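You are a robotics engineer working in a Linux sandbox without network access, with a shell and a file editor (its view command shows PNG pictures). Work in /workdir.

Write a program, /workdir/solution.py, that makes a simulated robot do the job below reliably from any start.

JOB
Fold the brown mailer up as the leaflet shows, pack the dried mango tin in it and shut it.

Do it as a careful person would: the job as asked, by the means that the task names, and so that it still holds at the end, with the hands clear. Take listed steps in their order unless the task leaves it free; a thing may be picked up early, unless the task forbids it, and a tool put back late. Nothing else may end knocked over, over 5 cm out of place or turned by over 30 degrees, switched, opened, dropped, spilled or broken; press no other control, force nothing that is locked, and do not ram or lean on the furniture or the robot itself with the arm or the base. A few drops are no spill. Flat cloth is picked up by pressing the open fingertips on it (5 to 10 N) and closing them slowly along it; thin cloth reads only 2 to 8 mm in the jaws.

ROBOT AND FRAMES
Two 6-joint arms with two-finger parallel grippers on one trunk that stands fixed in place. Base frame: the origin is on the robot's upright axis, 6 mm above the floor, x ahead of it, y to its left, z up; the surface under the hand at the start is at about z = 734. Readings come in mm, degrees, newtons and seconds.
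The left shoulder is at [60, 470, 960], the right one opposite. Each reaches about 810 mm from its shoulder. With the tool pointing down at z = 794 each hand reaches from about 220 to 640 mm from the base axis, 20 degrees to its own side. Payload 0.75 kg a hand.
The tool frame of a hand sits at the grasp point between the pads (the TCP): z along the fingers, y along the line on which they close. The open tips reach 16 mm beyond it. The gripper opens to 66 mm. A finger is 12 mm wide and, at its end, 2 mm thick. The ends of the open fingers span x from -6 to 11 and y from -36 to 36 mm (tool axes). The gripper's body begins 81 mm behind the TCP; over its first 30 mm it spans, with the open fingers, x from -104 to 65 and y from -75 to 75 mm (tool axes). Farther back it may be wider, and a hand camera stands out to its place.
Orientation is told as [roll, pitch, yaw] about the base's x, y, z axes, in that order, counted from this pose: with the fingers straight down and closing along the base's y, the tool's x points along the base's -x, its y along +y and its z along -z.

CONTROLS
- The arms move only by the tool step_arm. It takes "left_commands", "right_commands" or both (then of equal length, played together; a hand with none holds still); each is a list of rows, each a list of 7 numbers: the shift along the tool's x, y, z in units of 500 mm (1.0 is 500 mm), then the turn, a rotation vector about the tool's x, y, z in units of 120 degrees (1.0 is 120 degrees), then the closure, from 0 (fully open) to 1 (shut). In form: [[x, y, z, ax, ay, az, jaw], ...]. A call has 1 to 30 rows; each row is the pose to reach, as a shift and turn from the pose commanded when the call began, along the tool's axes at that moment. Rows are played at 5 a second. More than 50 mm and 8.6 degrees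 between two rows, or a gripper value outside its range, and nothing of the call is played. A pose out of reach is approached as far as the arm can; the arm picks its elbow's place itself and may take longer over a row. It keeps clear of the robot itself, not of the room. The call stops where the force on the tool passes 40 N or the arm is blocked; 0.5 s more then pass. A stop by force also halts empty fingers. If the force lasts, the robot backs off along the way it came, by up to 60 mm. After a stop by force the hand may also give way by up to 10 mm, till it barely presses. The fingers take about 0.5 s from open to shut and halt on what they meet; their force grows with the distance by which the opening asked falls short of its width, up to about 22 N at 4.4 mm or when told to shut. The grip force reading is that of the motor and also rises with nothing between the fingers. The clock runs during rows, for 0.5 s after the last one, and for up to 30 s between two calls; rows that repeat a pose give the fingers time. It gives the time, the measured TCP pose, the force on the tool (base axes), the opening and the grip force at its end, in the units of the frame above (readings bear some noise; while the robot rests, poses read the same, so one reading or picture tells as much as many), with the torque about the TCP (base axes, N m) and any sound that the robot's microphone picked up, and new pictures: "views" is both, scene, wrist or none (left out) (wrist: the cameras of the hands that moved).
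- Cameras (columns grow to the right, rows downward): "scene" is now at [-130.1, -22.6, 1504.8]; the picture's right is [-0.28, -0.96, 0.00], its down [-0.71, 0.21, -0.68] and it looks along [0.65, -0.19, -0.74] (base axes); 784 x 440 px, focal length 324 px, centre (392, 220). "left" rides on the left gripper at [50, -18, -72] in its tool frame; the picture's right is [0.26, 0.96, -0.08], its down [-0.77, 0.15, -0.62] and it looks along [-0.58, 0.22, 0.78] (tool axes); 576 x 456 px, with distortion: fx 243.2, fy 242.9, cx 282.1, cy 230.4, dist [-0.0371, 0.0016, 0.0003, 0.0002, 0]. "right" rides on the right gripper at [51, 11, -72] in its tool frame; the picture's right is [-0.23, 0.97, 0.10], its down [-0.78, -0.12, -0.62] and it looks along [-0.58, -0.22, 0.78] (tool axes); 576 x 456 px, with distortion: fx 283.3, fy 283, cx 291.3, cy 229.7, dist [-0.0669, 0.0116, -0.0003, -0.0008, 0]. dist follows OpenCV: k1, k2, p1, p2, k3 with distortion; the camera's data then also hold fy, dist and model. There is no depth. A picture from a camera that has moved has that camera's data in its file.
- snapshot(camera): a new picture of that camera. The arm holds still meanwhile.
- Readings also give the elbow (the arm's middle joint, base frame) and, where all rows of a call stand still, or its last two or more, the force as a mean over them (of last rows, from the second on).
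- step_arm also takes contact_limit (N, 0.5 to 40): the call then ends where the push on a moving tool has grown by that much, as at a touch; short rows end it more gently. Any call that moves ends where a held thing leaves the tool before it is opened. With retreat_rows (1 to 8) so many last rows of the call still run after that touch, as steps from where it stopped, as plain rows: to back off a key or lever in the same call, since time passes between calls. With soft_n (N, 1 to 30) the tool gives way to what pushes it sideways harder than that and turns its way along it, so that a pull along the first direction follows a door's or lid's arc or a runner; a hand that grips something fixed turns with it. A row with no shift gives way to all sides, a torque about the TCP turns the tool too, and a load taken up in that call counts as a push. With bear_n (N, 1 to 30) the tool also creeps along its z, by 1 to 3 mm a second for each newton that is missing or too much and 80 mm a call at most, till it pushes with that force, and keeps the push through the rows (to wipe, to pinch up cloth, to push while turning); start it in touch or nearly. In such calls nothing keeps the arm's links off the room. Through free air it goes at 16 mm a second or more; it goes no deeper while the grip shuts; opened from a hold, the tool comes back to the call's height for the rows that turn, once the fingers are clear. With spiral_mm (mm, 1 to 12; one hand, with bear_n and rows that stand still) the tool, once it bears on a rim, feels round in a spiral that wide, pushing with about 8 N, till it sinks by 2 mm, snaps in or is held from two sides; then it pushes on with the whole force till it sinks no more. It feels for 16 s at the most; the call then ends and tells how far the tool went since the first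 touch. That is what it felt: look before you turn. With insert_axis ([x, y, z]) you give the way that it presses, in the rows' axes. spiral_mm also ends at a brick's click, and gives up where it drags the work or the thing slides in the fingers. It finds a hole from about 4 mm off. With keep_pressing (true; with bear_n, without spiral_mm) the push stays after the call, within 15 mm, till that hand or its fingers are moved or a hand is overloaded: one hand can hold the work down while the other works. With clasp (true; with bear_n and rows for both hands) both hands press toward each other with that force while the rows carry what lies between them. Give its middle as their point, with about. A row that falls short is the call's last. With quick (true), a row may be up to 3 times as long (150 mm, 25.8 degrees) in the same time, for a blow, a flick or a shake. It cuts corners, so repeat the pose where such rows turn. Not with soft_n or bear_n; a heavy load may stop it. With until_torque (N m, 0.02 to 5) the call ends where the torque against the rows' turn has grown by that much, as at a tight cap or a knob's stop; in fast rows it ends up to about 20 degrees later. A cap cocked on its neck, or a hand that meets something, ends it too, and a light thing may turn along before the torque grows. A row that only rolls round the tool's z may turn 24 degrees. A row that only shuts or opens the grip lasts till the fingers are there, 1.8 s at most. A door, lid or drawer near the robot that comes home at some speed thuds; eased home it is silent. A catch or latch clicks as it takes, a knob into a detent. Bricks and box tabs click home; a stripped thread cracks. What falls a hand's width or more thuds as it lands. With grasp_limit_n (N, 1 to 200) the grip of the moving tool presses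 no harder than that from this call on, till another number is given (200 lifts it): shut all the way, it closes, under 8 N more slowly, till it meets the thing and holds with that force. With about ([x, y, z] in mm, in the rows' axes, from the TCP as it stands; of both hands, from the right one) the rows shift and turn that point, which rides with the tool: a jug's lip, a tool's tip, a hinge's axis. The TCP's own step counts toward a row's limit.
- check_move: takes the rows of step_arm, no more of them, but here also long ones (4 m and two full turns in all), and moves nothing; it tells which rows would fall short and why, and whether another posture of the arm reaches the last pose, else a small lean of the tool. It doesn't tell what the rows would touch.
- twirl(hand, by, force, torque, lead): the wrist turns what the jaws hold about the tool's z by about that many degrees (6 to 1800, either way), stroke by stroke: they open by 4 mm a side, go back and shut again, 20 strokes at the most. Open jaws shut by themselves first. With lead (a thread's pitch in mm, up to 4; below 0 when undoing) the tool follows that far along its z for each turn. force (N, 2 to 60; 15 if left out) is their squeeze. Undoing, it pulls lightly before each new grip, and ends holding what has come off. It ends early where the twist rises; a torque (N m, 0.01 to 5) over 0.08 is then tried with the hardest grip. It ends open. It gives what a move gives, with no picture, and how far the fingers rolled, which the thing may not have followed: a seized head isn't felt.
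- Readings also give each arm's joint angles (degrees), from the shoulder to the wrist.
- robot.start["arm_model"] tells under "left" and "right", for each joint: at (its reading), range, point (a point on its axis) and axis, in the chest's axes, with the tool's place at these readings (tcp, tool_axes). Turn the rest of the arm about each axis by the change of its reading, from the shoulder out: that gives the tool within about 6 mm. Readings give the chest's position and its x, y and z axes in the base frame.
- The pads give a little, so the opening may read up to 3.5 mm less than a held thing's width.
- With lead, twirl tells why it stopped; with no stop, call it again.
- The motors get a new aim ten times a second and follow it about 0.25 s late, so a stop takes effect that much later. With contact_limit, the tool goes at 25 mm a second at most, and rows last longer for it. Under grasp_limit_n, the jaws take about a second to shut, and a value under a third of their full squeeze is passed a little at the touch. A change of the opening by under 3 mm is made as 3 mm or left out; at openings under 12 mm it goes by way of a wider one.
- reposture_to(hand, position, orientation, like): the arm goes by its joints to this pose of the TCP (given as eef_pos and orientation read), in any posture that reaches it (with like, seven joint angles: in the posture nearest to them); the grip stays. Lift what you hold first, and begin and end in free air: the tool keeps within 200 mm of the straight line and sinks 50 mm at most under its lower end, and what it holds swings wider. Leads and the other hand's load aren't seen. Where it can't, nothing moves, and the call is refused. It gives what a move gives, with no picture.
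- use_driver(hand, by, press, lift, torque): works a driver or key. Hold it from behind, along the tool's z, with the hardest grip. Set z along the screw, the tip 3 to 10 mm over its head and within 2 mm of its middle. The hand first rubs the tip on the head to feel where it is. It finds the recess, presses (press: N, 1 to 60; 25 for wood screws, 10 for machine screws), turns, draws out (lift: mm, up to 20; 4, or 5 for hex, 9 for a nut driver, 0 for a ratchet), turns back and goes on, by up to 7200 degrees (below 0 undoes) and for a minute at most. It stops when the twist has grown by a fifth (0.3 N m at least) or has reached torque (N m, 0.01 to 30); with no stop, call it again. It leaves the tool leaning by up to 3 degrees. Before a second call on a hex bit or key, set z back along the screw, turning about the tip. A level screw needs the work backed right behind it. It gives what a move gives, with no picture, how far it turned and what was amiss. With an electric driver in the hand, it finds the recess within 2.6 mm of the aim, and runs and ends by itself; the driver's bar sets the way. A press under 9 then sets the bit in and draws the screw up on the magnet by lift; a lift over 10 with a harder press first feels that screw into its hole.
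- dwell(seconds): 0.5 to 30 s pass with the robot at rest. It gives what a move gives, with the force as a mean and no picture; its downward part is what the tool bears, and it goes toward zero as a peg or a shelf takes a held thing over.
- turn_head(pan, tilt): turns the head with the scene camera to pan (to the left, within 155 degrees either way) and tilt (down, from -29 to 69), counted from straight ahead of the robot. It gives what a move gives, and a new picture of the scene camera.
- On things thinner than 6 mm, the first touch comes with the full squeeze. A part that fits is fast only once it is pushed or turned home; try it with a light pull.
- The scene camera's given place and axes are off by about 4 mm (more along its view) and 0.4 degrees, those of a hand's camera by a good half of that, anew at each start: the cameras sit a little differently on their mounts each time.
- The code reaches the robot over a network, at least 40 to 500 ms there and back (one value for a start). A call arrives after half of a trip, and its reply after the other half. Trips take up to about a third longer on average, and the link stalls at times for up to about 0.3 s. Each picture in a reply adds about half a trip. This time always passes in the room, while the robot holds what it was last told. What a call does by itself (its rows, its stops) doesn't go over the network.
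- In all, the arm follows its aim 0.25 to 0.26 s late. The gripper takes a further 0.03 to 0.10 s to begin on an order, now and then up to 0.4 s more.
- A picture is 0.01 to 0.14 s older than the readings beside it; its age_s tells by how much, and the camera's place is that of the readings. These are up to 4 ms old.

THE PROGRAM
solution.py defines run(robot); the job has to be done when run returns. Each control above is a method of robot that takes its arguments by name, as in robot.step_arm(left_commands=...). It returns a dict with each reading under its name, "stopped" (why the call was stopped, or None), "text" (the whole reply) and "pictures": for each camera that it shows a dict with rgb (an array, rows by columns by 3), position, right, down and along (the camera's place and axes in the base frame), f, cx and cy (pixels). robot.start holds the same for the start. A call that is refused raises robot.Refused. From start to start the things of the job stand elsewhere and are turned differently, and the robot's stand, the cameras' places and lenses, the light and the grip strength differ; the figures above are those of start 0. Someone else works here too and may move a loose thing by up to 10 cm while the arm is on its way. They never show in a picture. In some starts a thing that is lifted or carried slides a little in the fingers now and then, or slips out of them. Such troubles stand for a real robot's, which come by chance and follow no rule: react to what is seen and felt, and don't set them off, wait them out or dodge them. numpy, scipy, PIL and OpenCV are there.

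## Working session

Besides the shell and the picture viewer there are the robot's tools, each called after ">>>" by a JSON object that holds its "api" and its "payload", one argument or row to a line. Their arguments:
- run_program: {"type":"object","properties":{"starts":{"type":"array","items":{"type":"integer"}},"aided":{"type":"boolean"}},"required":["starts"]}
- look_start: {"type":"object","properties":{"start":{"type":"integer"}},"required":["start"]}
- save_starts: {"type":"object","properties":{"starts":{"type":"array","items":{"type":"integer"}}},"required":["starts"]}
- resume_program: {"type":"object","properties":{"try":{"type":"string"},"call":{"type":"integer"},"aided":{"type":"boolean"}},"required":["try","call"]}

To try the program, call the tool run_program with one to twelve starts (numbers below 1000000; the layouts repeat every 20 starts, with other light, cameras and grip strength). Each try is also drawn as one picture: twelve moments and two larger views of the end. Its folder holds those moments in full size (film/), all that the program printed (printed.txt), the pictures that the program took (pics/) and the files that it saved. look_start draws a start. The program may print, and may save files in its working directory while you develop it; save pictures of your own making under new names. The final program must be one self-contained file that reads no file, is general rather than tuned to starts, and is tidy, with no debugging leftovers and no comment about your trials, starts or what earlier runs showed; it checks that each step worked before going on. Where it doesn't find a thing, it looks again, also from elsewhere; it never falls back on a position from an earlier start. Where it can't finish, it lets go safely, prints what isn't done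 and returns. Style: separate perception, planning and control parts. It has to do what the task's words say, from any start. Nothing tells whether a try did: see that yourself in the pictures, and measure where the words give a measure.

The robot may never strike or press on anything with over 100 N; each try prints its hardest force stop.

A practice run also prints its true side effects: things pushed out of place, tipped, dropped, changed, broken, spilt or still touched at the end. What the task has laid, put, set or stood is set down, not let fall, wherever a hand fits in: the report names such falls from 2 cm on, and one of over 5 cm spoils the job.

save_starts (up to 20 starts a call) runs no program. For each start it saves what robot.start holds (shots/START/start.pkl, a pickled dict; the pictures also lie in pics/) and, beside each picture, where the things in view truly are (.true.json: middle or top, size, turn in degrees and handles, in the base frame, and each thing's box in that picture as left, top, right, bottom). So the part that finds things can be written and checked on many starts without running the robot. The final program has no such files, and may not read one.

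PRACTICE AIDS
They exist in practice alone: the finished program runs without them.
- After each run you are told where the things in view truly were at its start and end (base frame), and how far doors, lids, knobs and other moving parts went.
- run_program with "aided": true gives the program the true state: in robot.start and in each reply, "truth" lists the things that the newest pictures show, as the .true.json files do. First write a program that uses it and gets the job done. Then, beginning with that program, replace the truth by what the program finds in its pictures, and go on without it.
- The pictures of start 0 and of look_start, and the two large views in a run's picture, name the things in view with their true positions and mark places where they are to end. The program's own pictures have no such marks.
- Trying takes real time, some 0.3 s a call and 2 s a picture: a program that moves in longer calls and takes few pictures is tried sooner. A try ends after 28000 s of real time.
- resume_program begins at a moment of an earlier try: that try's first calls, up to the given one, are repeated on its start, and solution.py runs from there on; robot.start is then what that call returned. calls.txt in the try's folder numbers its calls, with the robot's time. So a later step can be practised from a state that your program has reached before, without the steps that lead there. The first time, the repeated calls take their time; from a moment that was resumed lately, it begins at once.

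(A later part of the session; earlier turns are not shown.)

```bash
cd /workdir && cat src/45_find.py src/47_eyes.py
```

```text
# ======================================================================================
# Perception: finding things from scratch
# ======================================================================================
TABLE_HEIGHT = 740
CELL = 5
MAP_X, MAP_Y = np.arange(50, 1100, CELL), np.arange(-750, 800, CELL)
TIN, LABEL = np.array([120, 56, 34.]), np.array([102, 45, 34.])
TIN_BOX = np.array([[[-.5, -.5, 0], [.5, .5, 1]]]) * TIN
LEAFLET = np.array([[(0, -210, -50), (195, 210, 130)], [(45, -210, 130), (150, 210, 270)]], float)
FINGER_EDGES = np.array([[(-13.6, 2.3, -25), (-4.85, 0, 0)], [(-4.85, 0, 0), (4.85, 0, 0)],
                         [(4.85, 2.5, 0), (9.9, 13.3, -25)]])


def grown(mask, radius):
    return cv2.dilate(np.uint8(mask), cv2.getStructuringElement(cv2.MORPH_ELLIPSE, (2 * radius + 1,) * 2)) > 0


def map_points(height):
    return grid(MAP_X, MAP_Y, [height]).reshape(len(MAP_X), len(MAP_Y), 3)


def read_map(table_map, points):
    cells = (points[..., 1::-1] - [MAP_Y[0], MAP_X[0]]) / CELL
    return sample(table_map, np.atleast_2d(cells)).reshape(points.shape[:-1])


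def from_above(view, height):
    """The picture's log colours on the map of the table, and which cells it shows."""
    points = map_points(height)
    return sample(view.logs, view.project(points)), view.sees(points.reshape(-1, 3)).reshape(points.shape[:2])


def find_fingers(view, belief, reply):
    """Learn where the camera sits on its hand from the outline of the open fingers."""
    hand, shares = view.name, np.linspace(.15, .85, 8)[:, None]
    edges = FINGER_EDGES + Y * reply[hand + '_width'] / 2
    edges = np.vstack([edges, edges * [1, -1, 1]])
    local = (edges[:, :1] + (edges[:, 1:] - edges[:, :1]) * shares).reshape(-1, 3)
    R = tool_axes(reply[hand + '_orientation'])
    points = reply[hand + '_eef_pos'] + (local + TIP) @ R.T
    view.correct(np.zeros(6))
    along = view.project(points + .01 * np.repeat(edges[:, 1] - edges[:, 0], 8, 0) @ R.T) - view.project(points)
    normals = unit(along)[:, ::-1] * [1, -1] * np.sign(local[:, 1:2])
    shift = np.zeros(3)
    for step, blur in ((2, 2.), (.5, 1.), (.15, 1.)):
        trials = shift + grid(*[np.arange(-4, 5) * step] * 3)
        rise = dot(sample(slopes(view.lightness, blur), view.project(points - (trials @ R.T)[:, None])), normals)
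        scores = np.tanh(rise * 5 * blur).mean(1) - .002 * dot(trials, trials) / 2.5 ** 2
        shift = trials[scores.argmax()]
    if scores.max() > .3:
        H = np.zeros((3, len(belief.x)))
        H[:, belief.part[hand, 'mount']] = R.T @ view.matrix[:3, belief.part[hand, 'mount']]
        belief.absorb(H, np.eye(3) / .5 ** 2, (shift - H @ belief.x) / .5 ** 2)
    return scores.max() > .3


def redder_than_table(view, height, margin):
    """A map that is 1 where the picture is clearly redder than the table, -1 on the table, 0 if unknown."""
    logs, seen = from_above(view, height)
    seen &= logs[..., 1] < max(view.logs[..., 1].max() - .05, np.median(logs[seen, 1]) + .1)
    redness = logs[..., 0] - logs[..., 1]
    ahead = seen & (norm(map_points(0) - [420, 0, 0], axis=-1) < 350)
    return np.clip((redness - np.percentile(redness[ahead], 25)) / margin - 1, -1, 1) * seen


def match_shape(scores, yaws, template):
    """The x, y and yaw at which a template, a function of points in its own frame, best fits a map."""
    window, best = grid(*[np.arange(-60, 61) * CELL] * 2, [0]).reshape(121, 121, 3), (-np.inf,)
    for yaw in yaws:
        fits = cv2.matchTemplate(np.float32(np.pad(scores, 60)), np.float32(template(window @ about(Z, yaw))),
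                                 cv2.TM_CCORR)
        row, column = np.unravel_index(fits.argmax(), fits.shape)
        best = max(best, (fits.max(), MAP_X[row], MAP_Y[column], yaw))
    return np.array(best[1:], float)


def find_blank(view, height):
    def template(points):
        shape = panel_at(points) < 255
        inner, outer = shape & grown(~shape, 5), ~shape & grown(shape, 5)
        return shape / shape.sum() + inner / inner.sum() - 2 * outer / outer.sum()

    return match_shape(redder_than_table(view, height, .08), range(-180, 180, 3), template)


def find_leaflet(view, height, table, blank, yaw):
    """The middle of the leaflet's lower edge, and the direction in which it leans back."""
    def template(points):
        back, aside = points[..., 0], abs(points[..., 1])
        sheet = (back > 0) & (aside < LEAFLET[0, 1, 1])
        return sheet * (.3 + (back < 50)) - (~sheet & (abs(back) < 50) & (aside < 270))

    scores = np.where(blank, -1, redder_than_table(view, height, .05)) * table
    return match_shape(scores, yaw + np.arange(-24, 25, 2), template)


def on_table(place, height, points):
    """Where points of a thing lie that stands at place: x, y, yaw."""
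    return points @ np.swapaxes(about(Z, place[..., 2]), -1, -2) + (place * [1, 1, 0] + Z * height)[..., None, :]


def tin_corners(place, height):
    return on_table(place, height, grid([-.5, .5], [-.5, .5], [0, 1]) * TIN)


def tin_scores(view, places, height, orange, shown, blur):
    """How well a tin at each place fits (a fall in redness round it, orange on its sides), and how much of it shows."""
    feet = np.vstack([grid(np.linspace(-48, 48, 7), [-28, 28], [0]), grid([-60, 60], np.linspace(-18, 18, 4), [0])])
    outward = np.trunc(feet / TIN * 2)
    feet, outward = on_table(places, height, feet), on_table(places * Z, 0, outward)
    facing = np.maximum(dot(unit(view.eye - feet), outward), 0)
    rim = feet + Z * TIN[2] * (facing == 0)[..., None]
    pixels = view.project(rim)
    seen = read_map(shown, feet) * view.inside(pixels)
    normals = unit(view.project(rim + np.cross(Z, outward)) - pixels)[..., ::-1] * [-1, 1]
    outline = view.edge_strength(pixels, normals, np.array(True), blur, contrast=2)
    sides = sum(sample(orange, view.project(feet + Z * z)) for z in (8, 24)) / 2
    label = sample(orange, view.project(on_table(places, height, grid([-40, 0, 40], [-12, 12], [TIN[2]]))))
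    return (dot(outline, seen) / (seen.sum(1) + .5) + .3 * dot(sides, facing * seen) / (dot(facing, seen) + .5)
            - .6 * label.mean(1)), seen.mean(1)


def orange_spots(view, height, allowed):
    """How orange each pixel is, and the places over allowed cells of the map that are most so."""
    rgb, cells = view.rgb / view.white, map_points(height + TIN[2] / 2)
    orange = 1.5 * rgb[..., 0] - .5 * rgb[..., 1] - 1.7 * rgb[..., 2]
    pixels, spots = view.project(cells), []
    strength = (sample(cv2.GaussianBlur(orange, (0, 0), 1), pixels) * view.inside(pixels) * allowed).ravel()
    cells = cells.reshape(-1, 3)
    top = max(strength.max(), .15)
    while len(spots) < 3 and strength.max() > max(.05, .3 * top):
        spots.append(cells[strength.argmax()] * [1, 1, 0])
        strength[norm((cells - spots[-1])[:, :2], axis=1) < 130] = 0
    return np.clip(orange / top, 0, 1), spots


def unhidden(view, mailer):
    """A map that is 1 where neither the robot nor the mailer would hide the top of the tin."""
    points = map_points(mailer.origin[2] + TIN[2])
    flat = points.reshape(-1, 3)
    seen = view.sees(flat)
    seen[seen] = mailer.cast(view.eye, unit(flat[seen] - view.eye))[0] > norm(flat[seen] - view.eye, axis=1)
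    return np.float32(seen.reshape(points.shape[:2]))


def find_tin(views, mailer, allowed):
    """x, y and yaw of the tin, or None."""
    height, maps = mailer.origin[2], [unhidden(view, mailer) for view in views]
    oranges, spots = zip(*(orange_spots(view, height, allowed & (shown > 0)) for view, shown in zip(views, maps)))

    def best_near(place, step, count):
        trials = place + grid(*[np.arange(-count, count + 1) * step] * 3) * [1, 1, 1.3]
        evidence, weight = 0, .3
        for view, orange, shown in zip(views, oranges, maps):
            pixel = norm(place * [1, 1, 0] + Z * height - view.eye) / view.data['f']
            score, share = tin_scores(view, trials, height, orange, shown, max(1., round(.6 * step / pixel)))
            share *= 3 / max(pixel, 1)
            evidence, weight = evidence + share * (score - .1), weight + share
        best = evidence.argmax()
        return evidence[best] / weight[best], tuple(trials[best])

    found = [best_near(np.array(best_near(spot, 9, 7)[1]), 2.5, 4) for spot in sum(spots, [])]
    score, place = best_near(np.array(max(found)[1]), .7, 4) if found else (0, None)
    return np.array(place) if score > .38 else None


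def tin_frames(poses):
    """The middle and axes of a tin whose lower end rests on the mailer's floor; a pose is u, v, yaw and pitch."""
    u, v, yaw, pitch = np.transpose(poses)
    height = CARD + (TIN[0] * abs(sin(pitch)) + TIN[2] * cos(pitch)) / 2
    return np.stack([u, v, height], -1), about(Z, yaw) @ about(Y, pitch)


def label_scores(views, mailer, poses, step):
    """How well the tin's white label fits at each pose: the redness falls inward across all its sides."""
    rim = np.array([grid(np.linspace(-.36, .36, 4), [.5], [.5]) @ about(Z, angle) for angle in (0, 90, 180, 270)])
    middles, axes = tin_frames(poses)
    points, onward = (mailer.world(middles[:, None] + np.einsum('nij,kj->nki', axes, part.reshape(-1, 3) * LABEL))
                      for part in (rim, rim + (rim[:, 1:2] - rim[:, :1]) / 10))
    total = 0
    for view in views:
        pixels, pixel = view.project(points), norm(mailer.origin - view.eye) / view.data['f']
        normals = unit(view.project(onward) - pixels)[..., ::-1] * [-1, 1]
        sides = view.edge_strength(pixels, normals, np.array(True), max(1., round(.4 * step / pixel)), contrast=2)
        total += np.sqrt(sides.reshape(-1, 2, 2, 4).mean(3).prod(1)).mean(1)
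    return total / len(views)


def find_tin_at_tray(views, mailer):
    """The pose of the tin if it lies in the tray or leans on a side wall, else None."""
    poses = grid(np.arange(-160, 161, 8), np.arange(-32, 33, 8), np.arange(-24, 25, 12), np.arange(-70, 71, 10))
    poses = poses[(abs(poses[:, 0]) < 30) == (abs(poses[:, 3]) < 15)]
    poses = poses[np.argsort(-label_scores(views, mailer, poses, 8))[:30]]
    for step in (4, 2, 1):
        poses = (poses[:, None] + grid(*[[-step, 0, step]] * 4)).reshape(-1, 4)
        poses = poses[np.argsort(-label_scores(views, mailer, poses, step))[:30]]
    return poses[0] if label_scores(views, mailer, poses[:1], 1) > .33 else None


def table_top(votes):
    """The turned rectangle of the map that holds the most votes, its far long side left open, and its yaw."""
    cells, best = map_points(0)[::2, ::2].reshape(-1, 3), (-np.inf,)
    for yaw in np.arange(-90, 90, 1.5):
        bins = np.int32((cells @ about(Z, yaw))[:, :2] / 10 + 150.5)
        table = np.bincount(bins @ [300, 1], votes[::2, ::2].ravel(), 300 * 300).reshape(300, 300)
        sums = np.cumsum(np.cumsum(table, 0), 1)
        sums = sums[50:] - sums[:-50]
        totals = sums - np.minimum.accumulate(sums, 1)
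        front, left = np.unravel_index(totals.argmax(), totals.shape)
        best = max(best, (totals.max(), yaw, front + 1, sums[front, :left + 1].argmin() + 1, left + 1))
    _, yaw, front, right, left = best
    bins = map_points(0) @ about(Z, yaw) / 10 + 150.5
    return (bins[..., 0] >= front) & (bins[..., 1] >= right) & (bins[..., 1] < left), yaw


class Site:
    """Where the table top is, and where the leaflet stands on it."""

    def __init__(self, views, mailer):
        height = mailer.origin[2]
        blank = panel_at(mailer.local(map_points(height))) < 255
        votes = sum(self.table_votes(view, height, blank) * (1 if view.name == 'scene' else .3) for view in views)
        near = norm(map_points(0) - [250, 0, 0], axis=-1) < 650
        table, yaw = table_top((np.where(blank, 0, votes) - .02) * near)
        self.leaflet = find_leaflet(next(view for view in views if view.name == 'scene'), height, table, blank, yaw)
        inner, outer = (cv2.distanceTransform(np.uint8(part), cv2.DIST_L2, 5) for part in (table, ~table))
        self.depth = np.clip(inner - outer, -200, 200) * CELL
        self.free = table & near & (self.from_leaflet(map_points(0), 0) > 20) & (MAP_X[:, None] < 700)

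    @staticmethod
    def table_votes(view, height, blank):
        """1 where the map has the tint of the table round the blank, -1 where not, 0 in glare or hidden."""
        logs, seen = from_above(view, height)
        logs = cv2.GaussianBlur(logs, (0, 0), 1)
        tint, ring = logs[..., ::2] - logs[..., 1:2], seen & grown(blank, 16) & ~grown(blank, 3)
        if ring.sum() < 200:
            return 0
        ring &= tint[..., 0] < np.percentile(tint[ring, 0], 60)
        unlike = norm((tint - np.median(tint[ring], 0)) / [.09, .12], axis=-1)
        light = logs[..., 1] - np.median(logs[ring, 1])
        votes = np.clip(3 - 3 * np.maximum(unlike, -light / .6), -1, 1)
        return np.where(light > .05, np.maximum(votes, 0), votes) * seen

    def inland(self, points):
        """How far points lie inside the table's edge."""
        return read_map(self.depth, points)

    def from_leaflet(self, points, height):
        return box_distance((points - np.r_[self.leaflet[:2], height]) @ about(Z, self.leaflet[2]), LEAFLET)


class Eyes:
    """Keeps the belief up to date from the pictures of all three cameras."""

    def __init__(self, belief):
        self.belief = belief

    def views(self, reply):
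        for hand in HANDS:
            self.belief.arrive(hand, read_joints(reply, hand))
        return [View(name, reply, self.belief) for name in ('scene',) + HANDS]

    def survey(self, reply):
        """Find the flat blank, the table, the leaflet and the tin with nothing known before."""
        belief, views = self.belief, self.views(reply)
        x, y, yaw = find_blank(views[0], TABLE_HEIGHT)
        creases = np.zeros(N_MAILER - 4)
        belief.reset(belief.part['mailer'], np.r_[x, y, TABLE_HEIGHT, yaw, creases], np.r_[12, 10, 14, 3, creases + .3])
        for chosen in (views[:1], views):
            fit = Fit(belief, chosen, {})
            fit.refine()
            if fit.quality < .45:
                raise Setback('the flat mailer is not to be seen')
            fit.commit(belief)
        belief.site = Site(views, belief.mailer)
        belief.tin = find_tin(views, belief.mailer, belief.site.free)

    def locate_tin(self, reply):
        """Find the tin at the tray, or else on the table."""
        belief, mailer = self.belief, self.belief.mailer
        belief.tin = None
        views = self.views(reply)
        belief.tin_at_tray = find_tin_at_tray(views, mailer) if mailer['outer', 1] > 80 else None
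        if belief.tin_at_tray is None:
            belief.tin = find_tin(views, mailer, belief.site.free)
            if belief.tin is None:
                raise Setback('the tin is not to be seen')

    def explain(self, views, outcome, share, reach):
        """Fit the mailer on the guess that this share of the outcome came about and it slid no farther than reach."""
        belief = self.belief.twin()
        belief.loosen(reach / 2, reach / 6)
        fit = Fit(belief, views, {name: share * angle + (1 - share) * belief.x[crease(name)] for name, angle in outcome.items()})
        if reach:
            step = np.sqrt(reach * .3)
            fit.slide(np.arange(-reach, reach + 1, step), np.arange(-reach, reach + 1, 1.5 * step) / 3, step * .6)
        fit.refine((.6, .35, .2, .1, 0, 0) if reach else (1, .6, .35, .2, .1, 0, 0))
        changes = [fit.scan(name) for name in outcome if name[0] != 'top' and fit.quality > .35]
        return fit, not any(changes)

    def track(self, reply, outcome):
        """Find the mailer again and measure the creases that were to be bent to the angles in outcome."""
        views, fits = self.views(reply), []
        for reach in (0, 30, 120):
            for share in (1, 0, .5) if outcome else (1,):
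                fit, steady = self.explain(views, outcome, share, reach)
                fits.append((fit.score(fit.arrange()) + 8 * (share == 1), fit))
                if steady and fit.quality > .78:
                    break
            fit = max(fits, key=lambda entry: entry[0])[1]
            if fit.quality > .65:
                break
        if fit.quality < .5:
            raise Setback('the mailer is not where it should be')
        fit.commit(self.belief)
        return fit
```

```bash
cd /workdir && cat src/50_plan.py
```

```text
# ======================================================================================
# Planning: the paths of the fingers, in the mailer's own frame
# ======================================================================================
HOLD, FEEL, CREASE_TORQUE = 20., 4., 1.3
HOVER, AJAR = 25., 7.
WALL_RADIUS, EARS_TOUCH = 38., 136.
EARS = [(ear, side) for side in (1, -1) for ear in ('front ear', 'back ear')]
LID_UP = {'back': 7, 'lid': 3}
WALLS_UP = {'front': 87, 'back': 77, 'lid': -12, 'tuck': 50, **dict(zip(EARS, (-12, -4) * 2))}


def attitude(hand, heading=0., lean=0., back=0., spin=0.):
    """Tool axes: leaning to the hand's own side and back toward the robot, then turned by heading."""
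    s = SIDE[hand]
    return about(Z, heading) @ about(X, -s * lean) @ about(Y, -back) @ about(Z, -s * spin) * [-1, 1, -1]


def rest_pose(hand):
    return Pose(np.array([270, 370 * SIDE[hand], 975.]), attitude(hand, spin=70), OPEN)


def watch_pose(hand, focus):
    return Pose(np.array([max(focus[0] - 25, 290), focus[1] + 190 * SIDE[hand], focus[2] + 180]),
                attitude(hand, 0, 34, -3, 70), OPEN)


def hand_at(mailer, direction):
    """The hand on the side to which this direction of the mailer points."""
    return 'left' if (mailer.axes @ direction)[1] > 0 else 'right'


def in_world(pose, mailer):
    return Pose(mailer.world(pose.p), mailer.axes @ pose.R, pose.gap, mailer.axes @ pose.push)


def in_mailer(pose, mailer):
    return Pose(mailer.local(pose.p), mailer.axes.T @ pose.R, pose.gap, mailer.axes.T @ pose.push)


def shifted(pose, shift):
    return Pose(pose.p + shift, pose.R, pose.gap)


def tin_grip(hand, place, height, lean):
    """Across the tin's width, leaning along its length."""
    R = attitude(hand, place[2] - 90, lean, spin=90)
    return Pose(np.r_[place[:2], height + 21] + 11 * R[:, 2], R, OPEN)


def tray_grip(hand, mailer, flip, lean):
    return in_mailer(tin_grip(hand, mailer.place + flip * Z, mailer.origin[2], lean), mailer)


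class Hinge:
    """Polar coordinates round one crease, at some place along it."""

    def __init__(self, mailer, name, along):
        own, panel = mailer.unplaced(), PANELS[PANEL[name]]
        self.centre = own.locate(panel.parent, panel.pivot + along * abs(np.cross(panel.out, Z)))
        self.out, self.up = own.R[panel.parent] @ panel.out, own.R[panel.parent][:, 2]
        self.torque = CREASE_TORQUE * np.ptp(panel.outline @ np.cross(panel.out, Z)[:2])

    def radial(self, angle):
        return cos(angle) * self.out + sin(angle) * self.up

    def at(self, radius, angle, behind=0.):
        return self.centre + radius * self.radial(angle) - behind * self.radial(angle + 90)


def spatula(hand, out, tip, gap=OPEN, push=np.zeros(3), lean=54, back=0):
    """A hand that leans toward out, with the tip of its lower finger at tip."""
    R = attitude(hand, atan2(out[1], out[0]) - 90 * SIDE[hand], lean, back)
    return Pose(tip - SIDE[hand] * R[:, 1] * gap / 2, R, gap, push)


def prise_paths(hand, lean, force):
    """Slide along the table against the end of the flat lid; lift it by friction; let go."""
    hinge, lever, arc = Hinge(FLAT, 'back', 0), 210, 160

    def pose(beyond, rise, inward=0., upward=0., lean=lean):
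        angle = rise / lever / RAD
        return spatula(hand, Y, hinge.at(lever + beyond, angle), lean=lean,
                       push=upward * hinge.radial(angle + 90) - inward * hinge.radial(angle))

    lift = [pose(-5, 2 * share - 1, force, FEEL * (share - 1)) for share in np.linspace(.2, 1, 6) ** 2]
    lift += [pose(-5 - 2 * share, arc * share, force, hinge.torque / lever * min(4 * share, 1))
             for share in np.linspace(np.sqrt(2.5 / arc), 1, 9) ** 2]
    return [pose(9, 0, 0, -FEEL), pose(-5, -1, force, -FEEL)], lift, [pose(14, arc * .9), pose(16, 22, lean=54)]


def bending_path(hand, mailer, reach, height):
    """Reach under the end of the lid at this height, and bend the lid up so that it stays off the table."""
    hinge = Hinge(mailer, 'back', 0)
    return ([spatula(hand, Y, hinge.at(reach + beyond, 0) + height * Z) for beyond in (60, 8)]
            + fold_path(hand, hinge, reach, 10, 40, gap=OPEN) + [spatula(hand, Y, hinge.at(reach + beyond, 7)) for beyond in (2, 75)])


def chain_path(hand, mailer):
    """Lift the end of the lid till the hand fits under it; then get down to its crease, where a push bends the back wall."""
    hinge = Hinge(mailer, 'back', 14)
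    return ([spatula(hand, Y, hinge.at(radius, 0) + 5.5 * Z, AJAR) for radius in (195, 153)]
            + fold_path(hand, hinge, 148, 12, 76)
            + [spatula(hand, Y, hinge.at(radius, angle), AJAR) for radius, angle in ((108, 46), (72, 25))]
            + [fold_pose(hand, hinge, radius, angle) for radius, angle in ((63, 30), (60, 50), (54, 70), (WALL_RADIUS, 90))])


def wall_pinch(hand, mailer, lean=0):
    """Astride the top of the front wall."""
    top = Hinge(mailer, 'front', -45 * SIDE[hand]).at(54, mailer['front'])
    return Pose(top - 20 * Z, attitude(hand, 90, lean, spin=90), 0)


def tilted(pose, side):
    """Lift the mailer a little, one of its sides more than the other."""
    return Pose(pose.p + 15 * Z, about(Y, -3 * side) @ pose.R, pose.gap)


def ear_path(hand, mailer, ear):
    """Come down behind an ear, sweep it far enough round to spring back square, and leave upward."""
    hinge = Hinge(mailer, ear, 76 if ear[0] == 'back ear' else -76)
    out, path = ear[1] * X, []
    for angle in np.linspace(mailer[ear] - 22, 162, 12):
        back = np.interp(angle, (30, 120), (0, 15) if ear[0] == 'back ear' else (18, 0))
        tip = np.r_[hinge.at(40, angle, 2 + 4 * abs(cos(angle)))[:2], np.interp(angle, (0, 80, 160), (11, 16, 13))]
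        path.append(spatula(hand, out, tip, AJAR, hinge.radial(angle + 90) * hinge.torque / 40, 48, back))
    return [shifted(path[0], 30 * (Z + out))] + path + [shifted(path[-3], 50 * Z + 10 * out)]


def clamp_path(hand, mailer, side):
    """Pinch one back ear, bare or inside its wall, and push it down to draw the back wall upright; ease off; let go."""
    ear, first, path = PANEL['back ear', side], mailer['back'], []
    R = FLAT.bent({'back': 90, ('back ear', side): 90}).R[ear].T @ attitude(hand, 90 - 90 * side - 90 * SIDE[hand], 0, 32)
    for wall, rise, gap, down in ((0, 50, 36, 0), (0, 0, 36, 0), (0, 0, 0, 0), (88, 0, 0, 4), (88, 0, 0, 14),
                                  (85, -3, 0, 0), (85, -3, 36, 0), (85, 55, 36, 0)):
        own = mailer.unplaced().bent({'back': max(wall, first)})
        path.append(Pose(own.locate(ear, [120 * side, 77, CARD / 2]) + rise * Z, own.R[ear] @ R, gap, -down * Z))
    return path


def loosen_path(hand, side):
    """Reach under a side that is held off the table, and bend it so that it stays off."""
    hinge, out = Hinge(FLAT, ('outer', side), -30), side * X
    path = [spatula(hand, out, hinge.at(radius, 0) + 5 * Z) for radius in (132, 96)]
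    return path + fold_path(hand, hinge, 94, 14, 55, gap=OPEN) + [spatula(hand, out, hinge.at(135, 32))]


def standing_path(hand, mailer, side):
    """Stand a side up: by its far part while it is straight, by its outer wall once it is bent."""
    hinge, out = Hinge(FLAT, ('outer', side), -20), side * X
    if mailer['top', side] + mailer['inner', side] > 35:
        path = fold_path(hand, hinge, 37, mailer['outer', side], 80, gap=OPEN)
        return [shifted(path[0], 40 * out)] + path
    return [spatula(hand, out, hinge.at(radius, 0) + 5 * Z, AJAR) for radius in (135, 100)] + [
        fold_pose(hand, hinge, radius, angle) for radius, angle in ((90, 20), (82, 45), (78, 68), (70, 88))]


def rolling_paths(hand, side):
    """Astride a standing side: tip its upper part over; roll that down and squeeze; rock it, should its tabs
    catch on the floor; stroke them into the slots; let go."""
    def astride(*rows):
        return [spatula(hand, side * X, np.array([u * side, v, z]), gap, -push * side * X - down * Z, lean, back)
                for u, v, z, gap, lean, back, push, down in rows]

    return (astride((92, -20, 37, 55, 54, 0, 3, 0), (92, -20, 30, 51, 32, 6, 3, 2), (92, -20, 30, 51, 32, 6, 1, 2)),
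            astride((92, -18, 27, 45, 18, 12, 1, 2), (92, -15, 21, 42, 8, 17, .5, 2), (92, -14, 13, 34, 3, 17, 0, 2),
                    (92, -14, 12, 20, 2, 17, 0, 1), (88, -14, 12, 0, 0, 17, 0, 1)),
            astride((88, -14, 13, 0, 9, 17, 0, 0), (88, -14, 12, 0, 0, 17, 0, 1)),
            astride((88, -14, 11, 0, 0, 17, 0, 10), (88, -12, 6, 0, 0, 17, 0, 16)),
            astride((100, -12, 9, 24, 0, 17, 0, 0), (112, -12, 11, OPEN, 0, 17, 0, 0), (112, -20, 95, OPEN, 4, 17, 0, 0)))


def seat_path(hand, side):
    """Press on the inner edge of a rolled side wall's top with the back of a finger; its tip could wedge in the crease."""
    return [spatula(hand, side * X, np.array([72 * side, 0, z]), 0, -down * Z, 45, 10) for z, down in ((78, 0), (52, 8), (50, 27))]


def prop_path(hand, side):
    """Press on the floor, then straighten up till the side of the gripper props the lid."""
    return [Pose(np.array([4 * side, -10, CARD + 1]), attitude(hand, 90 - 90 * side - 90 * SIDE[hand], 20, back, 90), 0, -HOLD * Z)
            for back in (13, 0)]


def wing_path(hand, mailer, side):
    """Reach behind a wing and sweep it round, following the lid as it gives way; then come back out."""
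    def pose(angle, radius, load):
        lid = min(mailer['lid'], np.interp(angle, (95, 160), (mailer['lid'], -30)))
        hinge = Hinge(mailer.bent({'lid': lid}), ('wing', side), 165)
        return spatula(hand, side * X, hinge.at(radius, angle, 2 + 5 * abs(cos(angle))), AJAR,
                       load * hinge.radial(angle + 90) * hinge.torque / radius, 56, np.interp(angle, (60, 140), (0, 12)))

    first = mailer['wing', side] - 25
    path = [pose(angle, np.interp(angle, (90, 160), (31, 35)), k > 0) for k, angle in enumerate(np.linspace(first, 160, 13))]
    return [shifted(path[0], 35 * side * X)] + path, [pose(120, 34, 0), pose(80, 34, 0), pose(40, 60, 0)]


def packing_path(grip, side):
    """Take the tin low to the side of the tray, just over the wall, tilted clear of the lid and its wing, and down to the floor."""
    return [Pose(grip.p + [u * side, v, z], about(X, tilt) @ grip.R, 0, -down * Z) for u, v, z, tilt, down in (
        (185, -38, 16, 0, 0), (175, -38, 74, 13, 0), (20, -38, 74, 13, 0), (0, -12, 72, 13, 0), (0, -6, 35, 8, 0),
        (0, 0, 12, 2, 0), (0, 2, CARD, 0, 6))]


def stray_grip(grip, pose):
    """A grip on the tin in the middle of the tray, carried over to where the tin lies."""
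    (middle, home), (axes, _) = tin_frames([pose, 0 * pose])
    return Pose(middle + axes @ (grip.p + CARD * Z - home), axes @ grip.R, OPEN)


def lies_packed(pose):
    """Whether the tin lies flat in the tray, clear of where the wings and the tuck come down."""
    if pose is None or abs(pose[3]) > 8:
        return False
    u, v, _ = tin_corners(pose[:3], 0).T
    return abs(u).max() < 75 and v.min() > -46


def lies_against_wall(pose):
    """Whether the tin lies flat in the tray with no room for a finger at its side."""
    return abs(pose[3]) <= 8 and abs(pose[1]) > 14


def lid_pose(hand, tip, gap, tilt, lean, push=np.zeros(3)):
    """Jaws across the lid's creases, with the tip of the front finger at tip."""
    R = about(X, tilt)
    return Pose(tip + R[:, 1] * gap / 2, R @ attitude(hand, 90, lean, spin=90), gap, push)


def nudging_path(hand, pose):
    """Press on the tin's top and slide it to the middle of the tray."""
    start, goal = (np.r_[spot, CARD + TIN[2]] for spot in (pose[:2], (0, 0)))
    return [lid_pose(hand, tip, 0, 10, 28, pull * unit(goal - start) - 6 * Z) for tip, pull in ((start, 0), (goal, 3))]


def shutting_path(hand, mailer):
    """Come down astride the lid's end so that one finger bends the tuck in; twist both down till the tuck is inside."""
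    lids, tucks, gaps, downs, tilts, leans = np.array([
        (-40, mailer['tuck'], 55, 0, 6, 35), (-8, 80, 55, 2, 2, 30), (-3, 100, 50, 4, 2, 27), (4, 111, 35, 5, 8, 25),
        (16, 115, 34, 5, 20, 22), (30, 119, 33, 4, 28, 18), (45, 121, 34, 3, 30, 15), (58, 120, 36, 2, 33, 12),
        (70, 116, 38, 2, 38, 10)]).T
    path = [lid_pose(hand, Hinge(mailer.bent({'lid': lid}), 'tuck', -15 * SIDE[hand]).at(33, tuck, 2), gap,
                     np.interp(lid, lids, tilts), np.interp(lid, lids, leans), -down * Z)
            for lid, tuck, gap, down in zip(np.maximum(lids, mailer['lid']), tucks, gaps, downs)]
    return [shifted(path[0], 25 * Z)] + path


def pressing_path(hand):
    """Swing the front finger off the tuck while the other one presses the lid home."""
    return [lid_pose(hand, np.array([-15 * SIDE[hand], v, z]) - about(X, tilt)[:, 1] * gap, gap, tilt, 12, -down * Z)
            for v, z, gap, tilt, down in ((-17, 77, 40, 22, 3), (-19, 71, 54, 6, 4), (-22, 57, 56, 0, 6), (-22, 55, 56, 0, 14))]


def braced(holder, path, share=.5):
    """The holding hand pushes back against a share of what the working hand pushes along the table."""
    return [holder._replace(push=holder.push - share * pose.push * [1, 1, 0]) for pose in path]


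def fold_pose(hand, hinge, radius, angle, gap=AJAR):
    """Push a flap round its crease, against its spring."""
    return spatula(hand, hinge.out, hinge.at(radius, angle, 2), gap, hinge.radial(angle + 90) * hinge.torque / radius)


def fold_path(hand, hinge, radius, first, last, count=None, gap=AJAR):
    angles = np.linspace(first, last, count or int(abs(last - first) / 15) + 2)
    return [fold_pose(hand, hinge, radius, angle, gap) for angle in angles]


def overfold_path(hand, hinge):
    """Bend a wall far enough inward to spring back upright; toward the end its ears ride up on the side walls."""
    path = fold_path(hand, hinge, WALL_RADIUS, EARS_TOUCH, 150, 4)
    return [pose._replace(push=pose.push * load) for pose, load in zip(path, (1, 1.5, 1.8, 1.8))]
```

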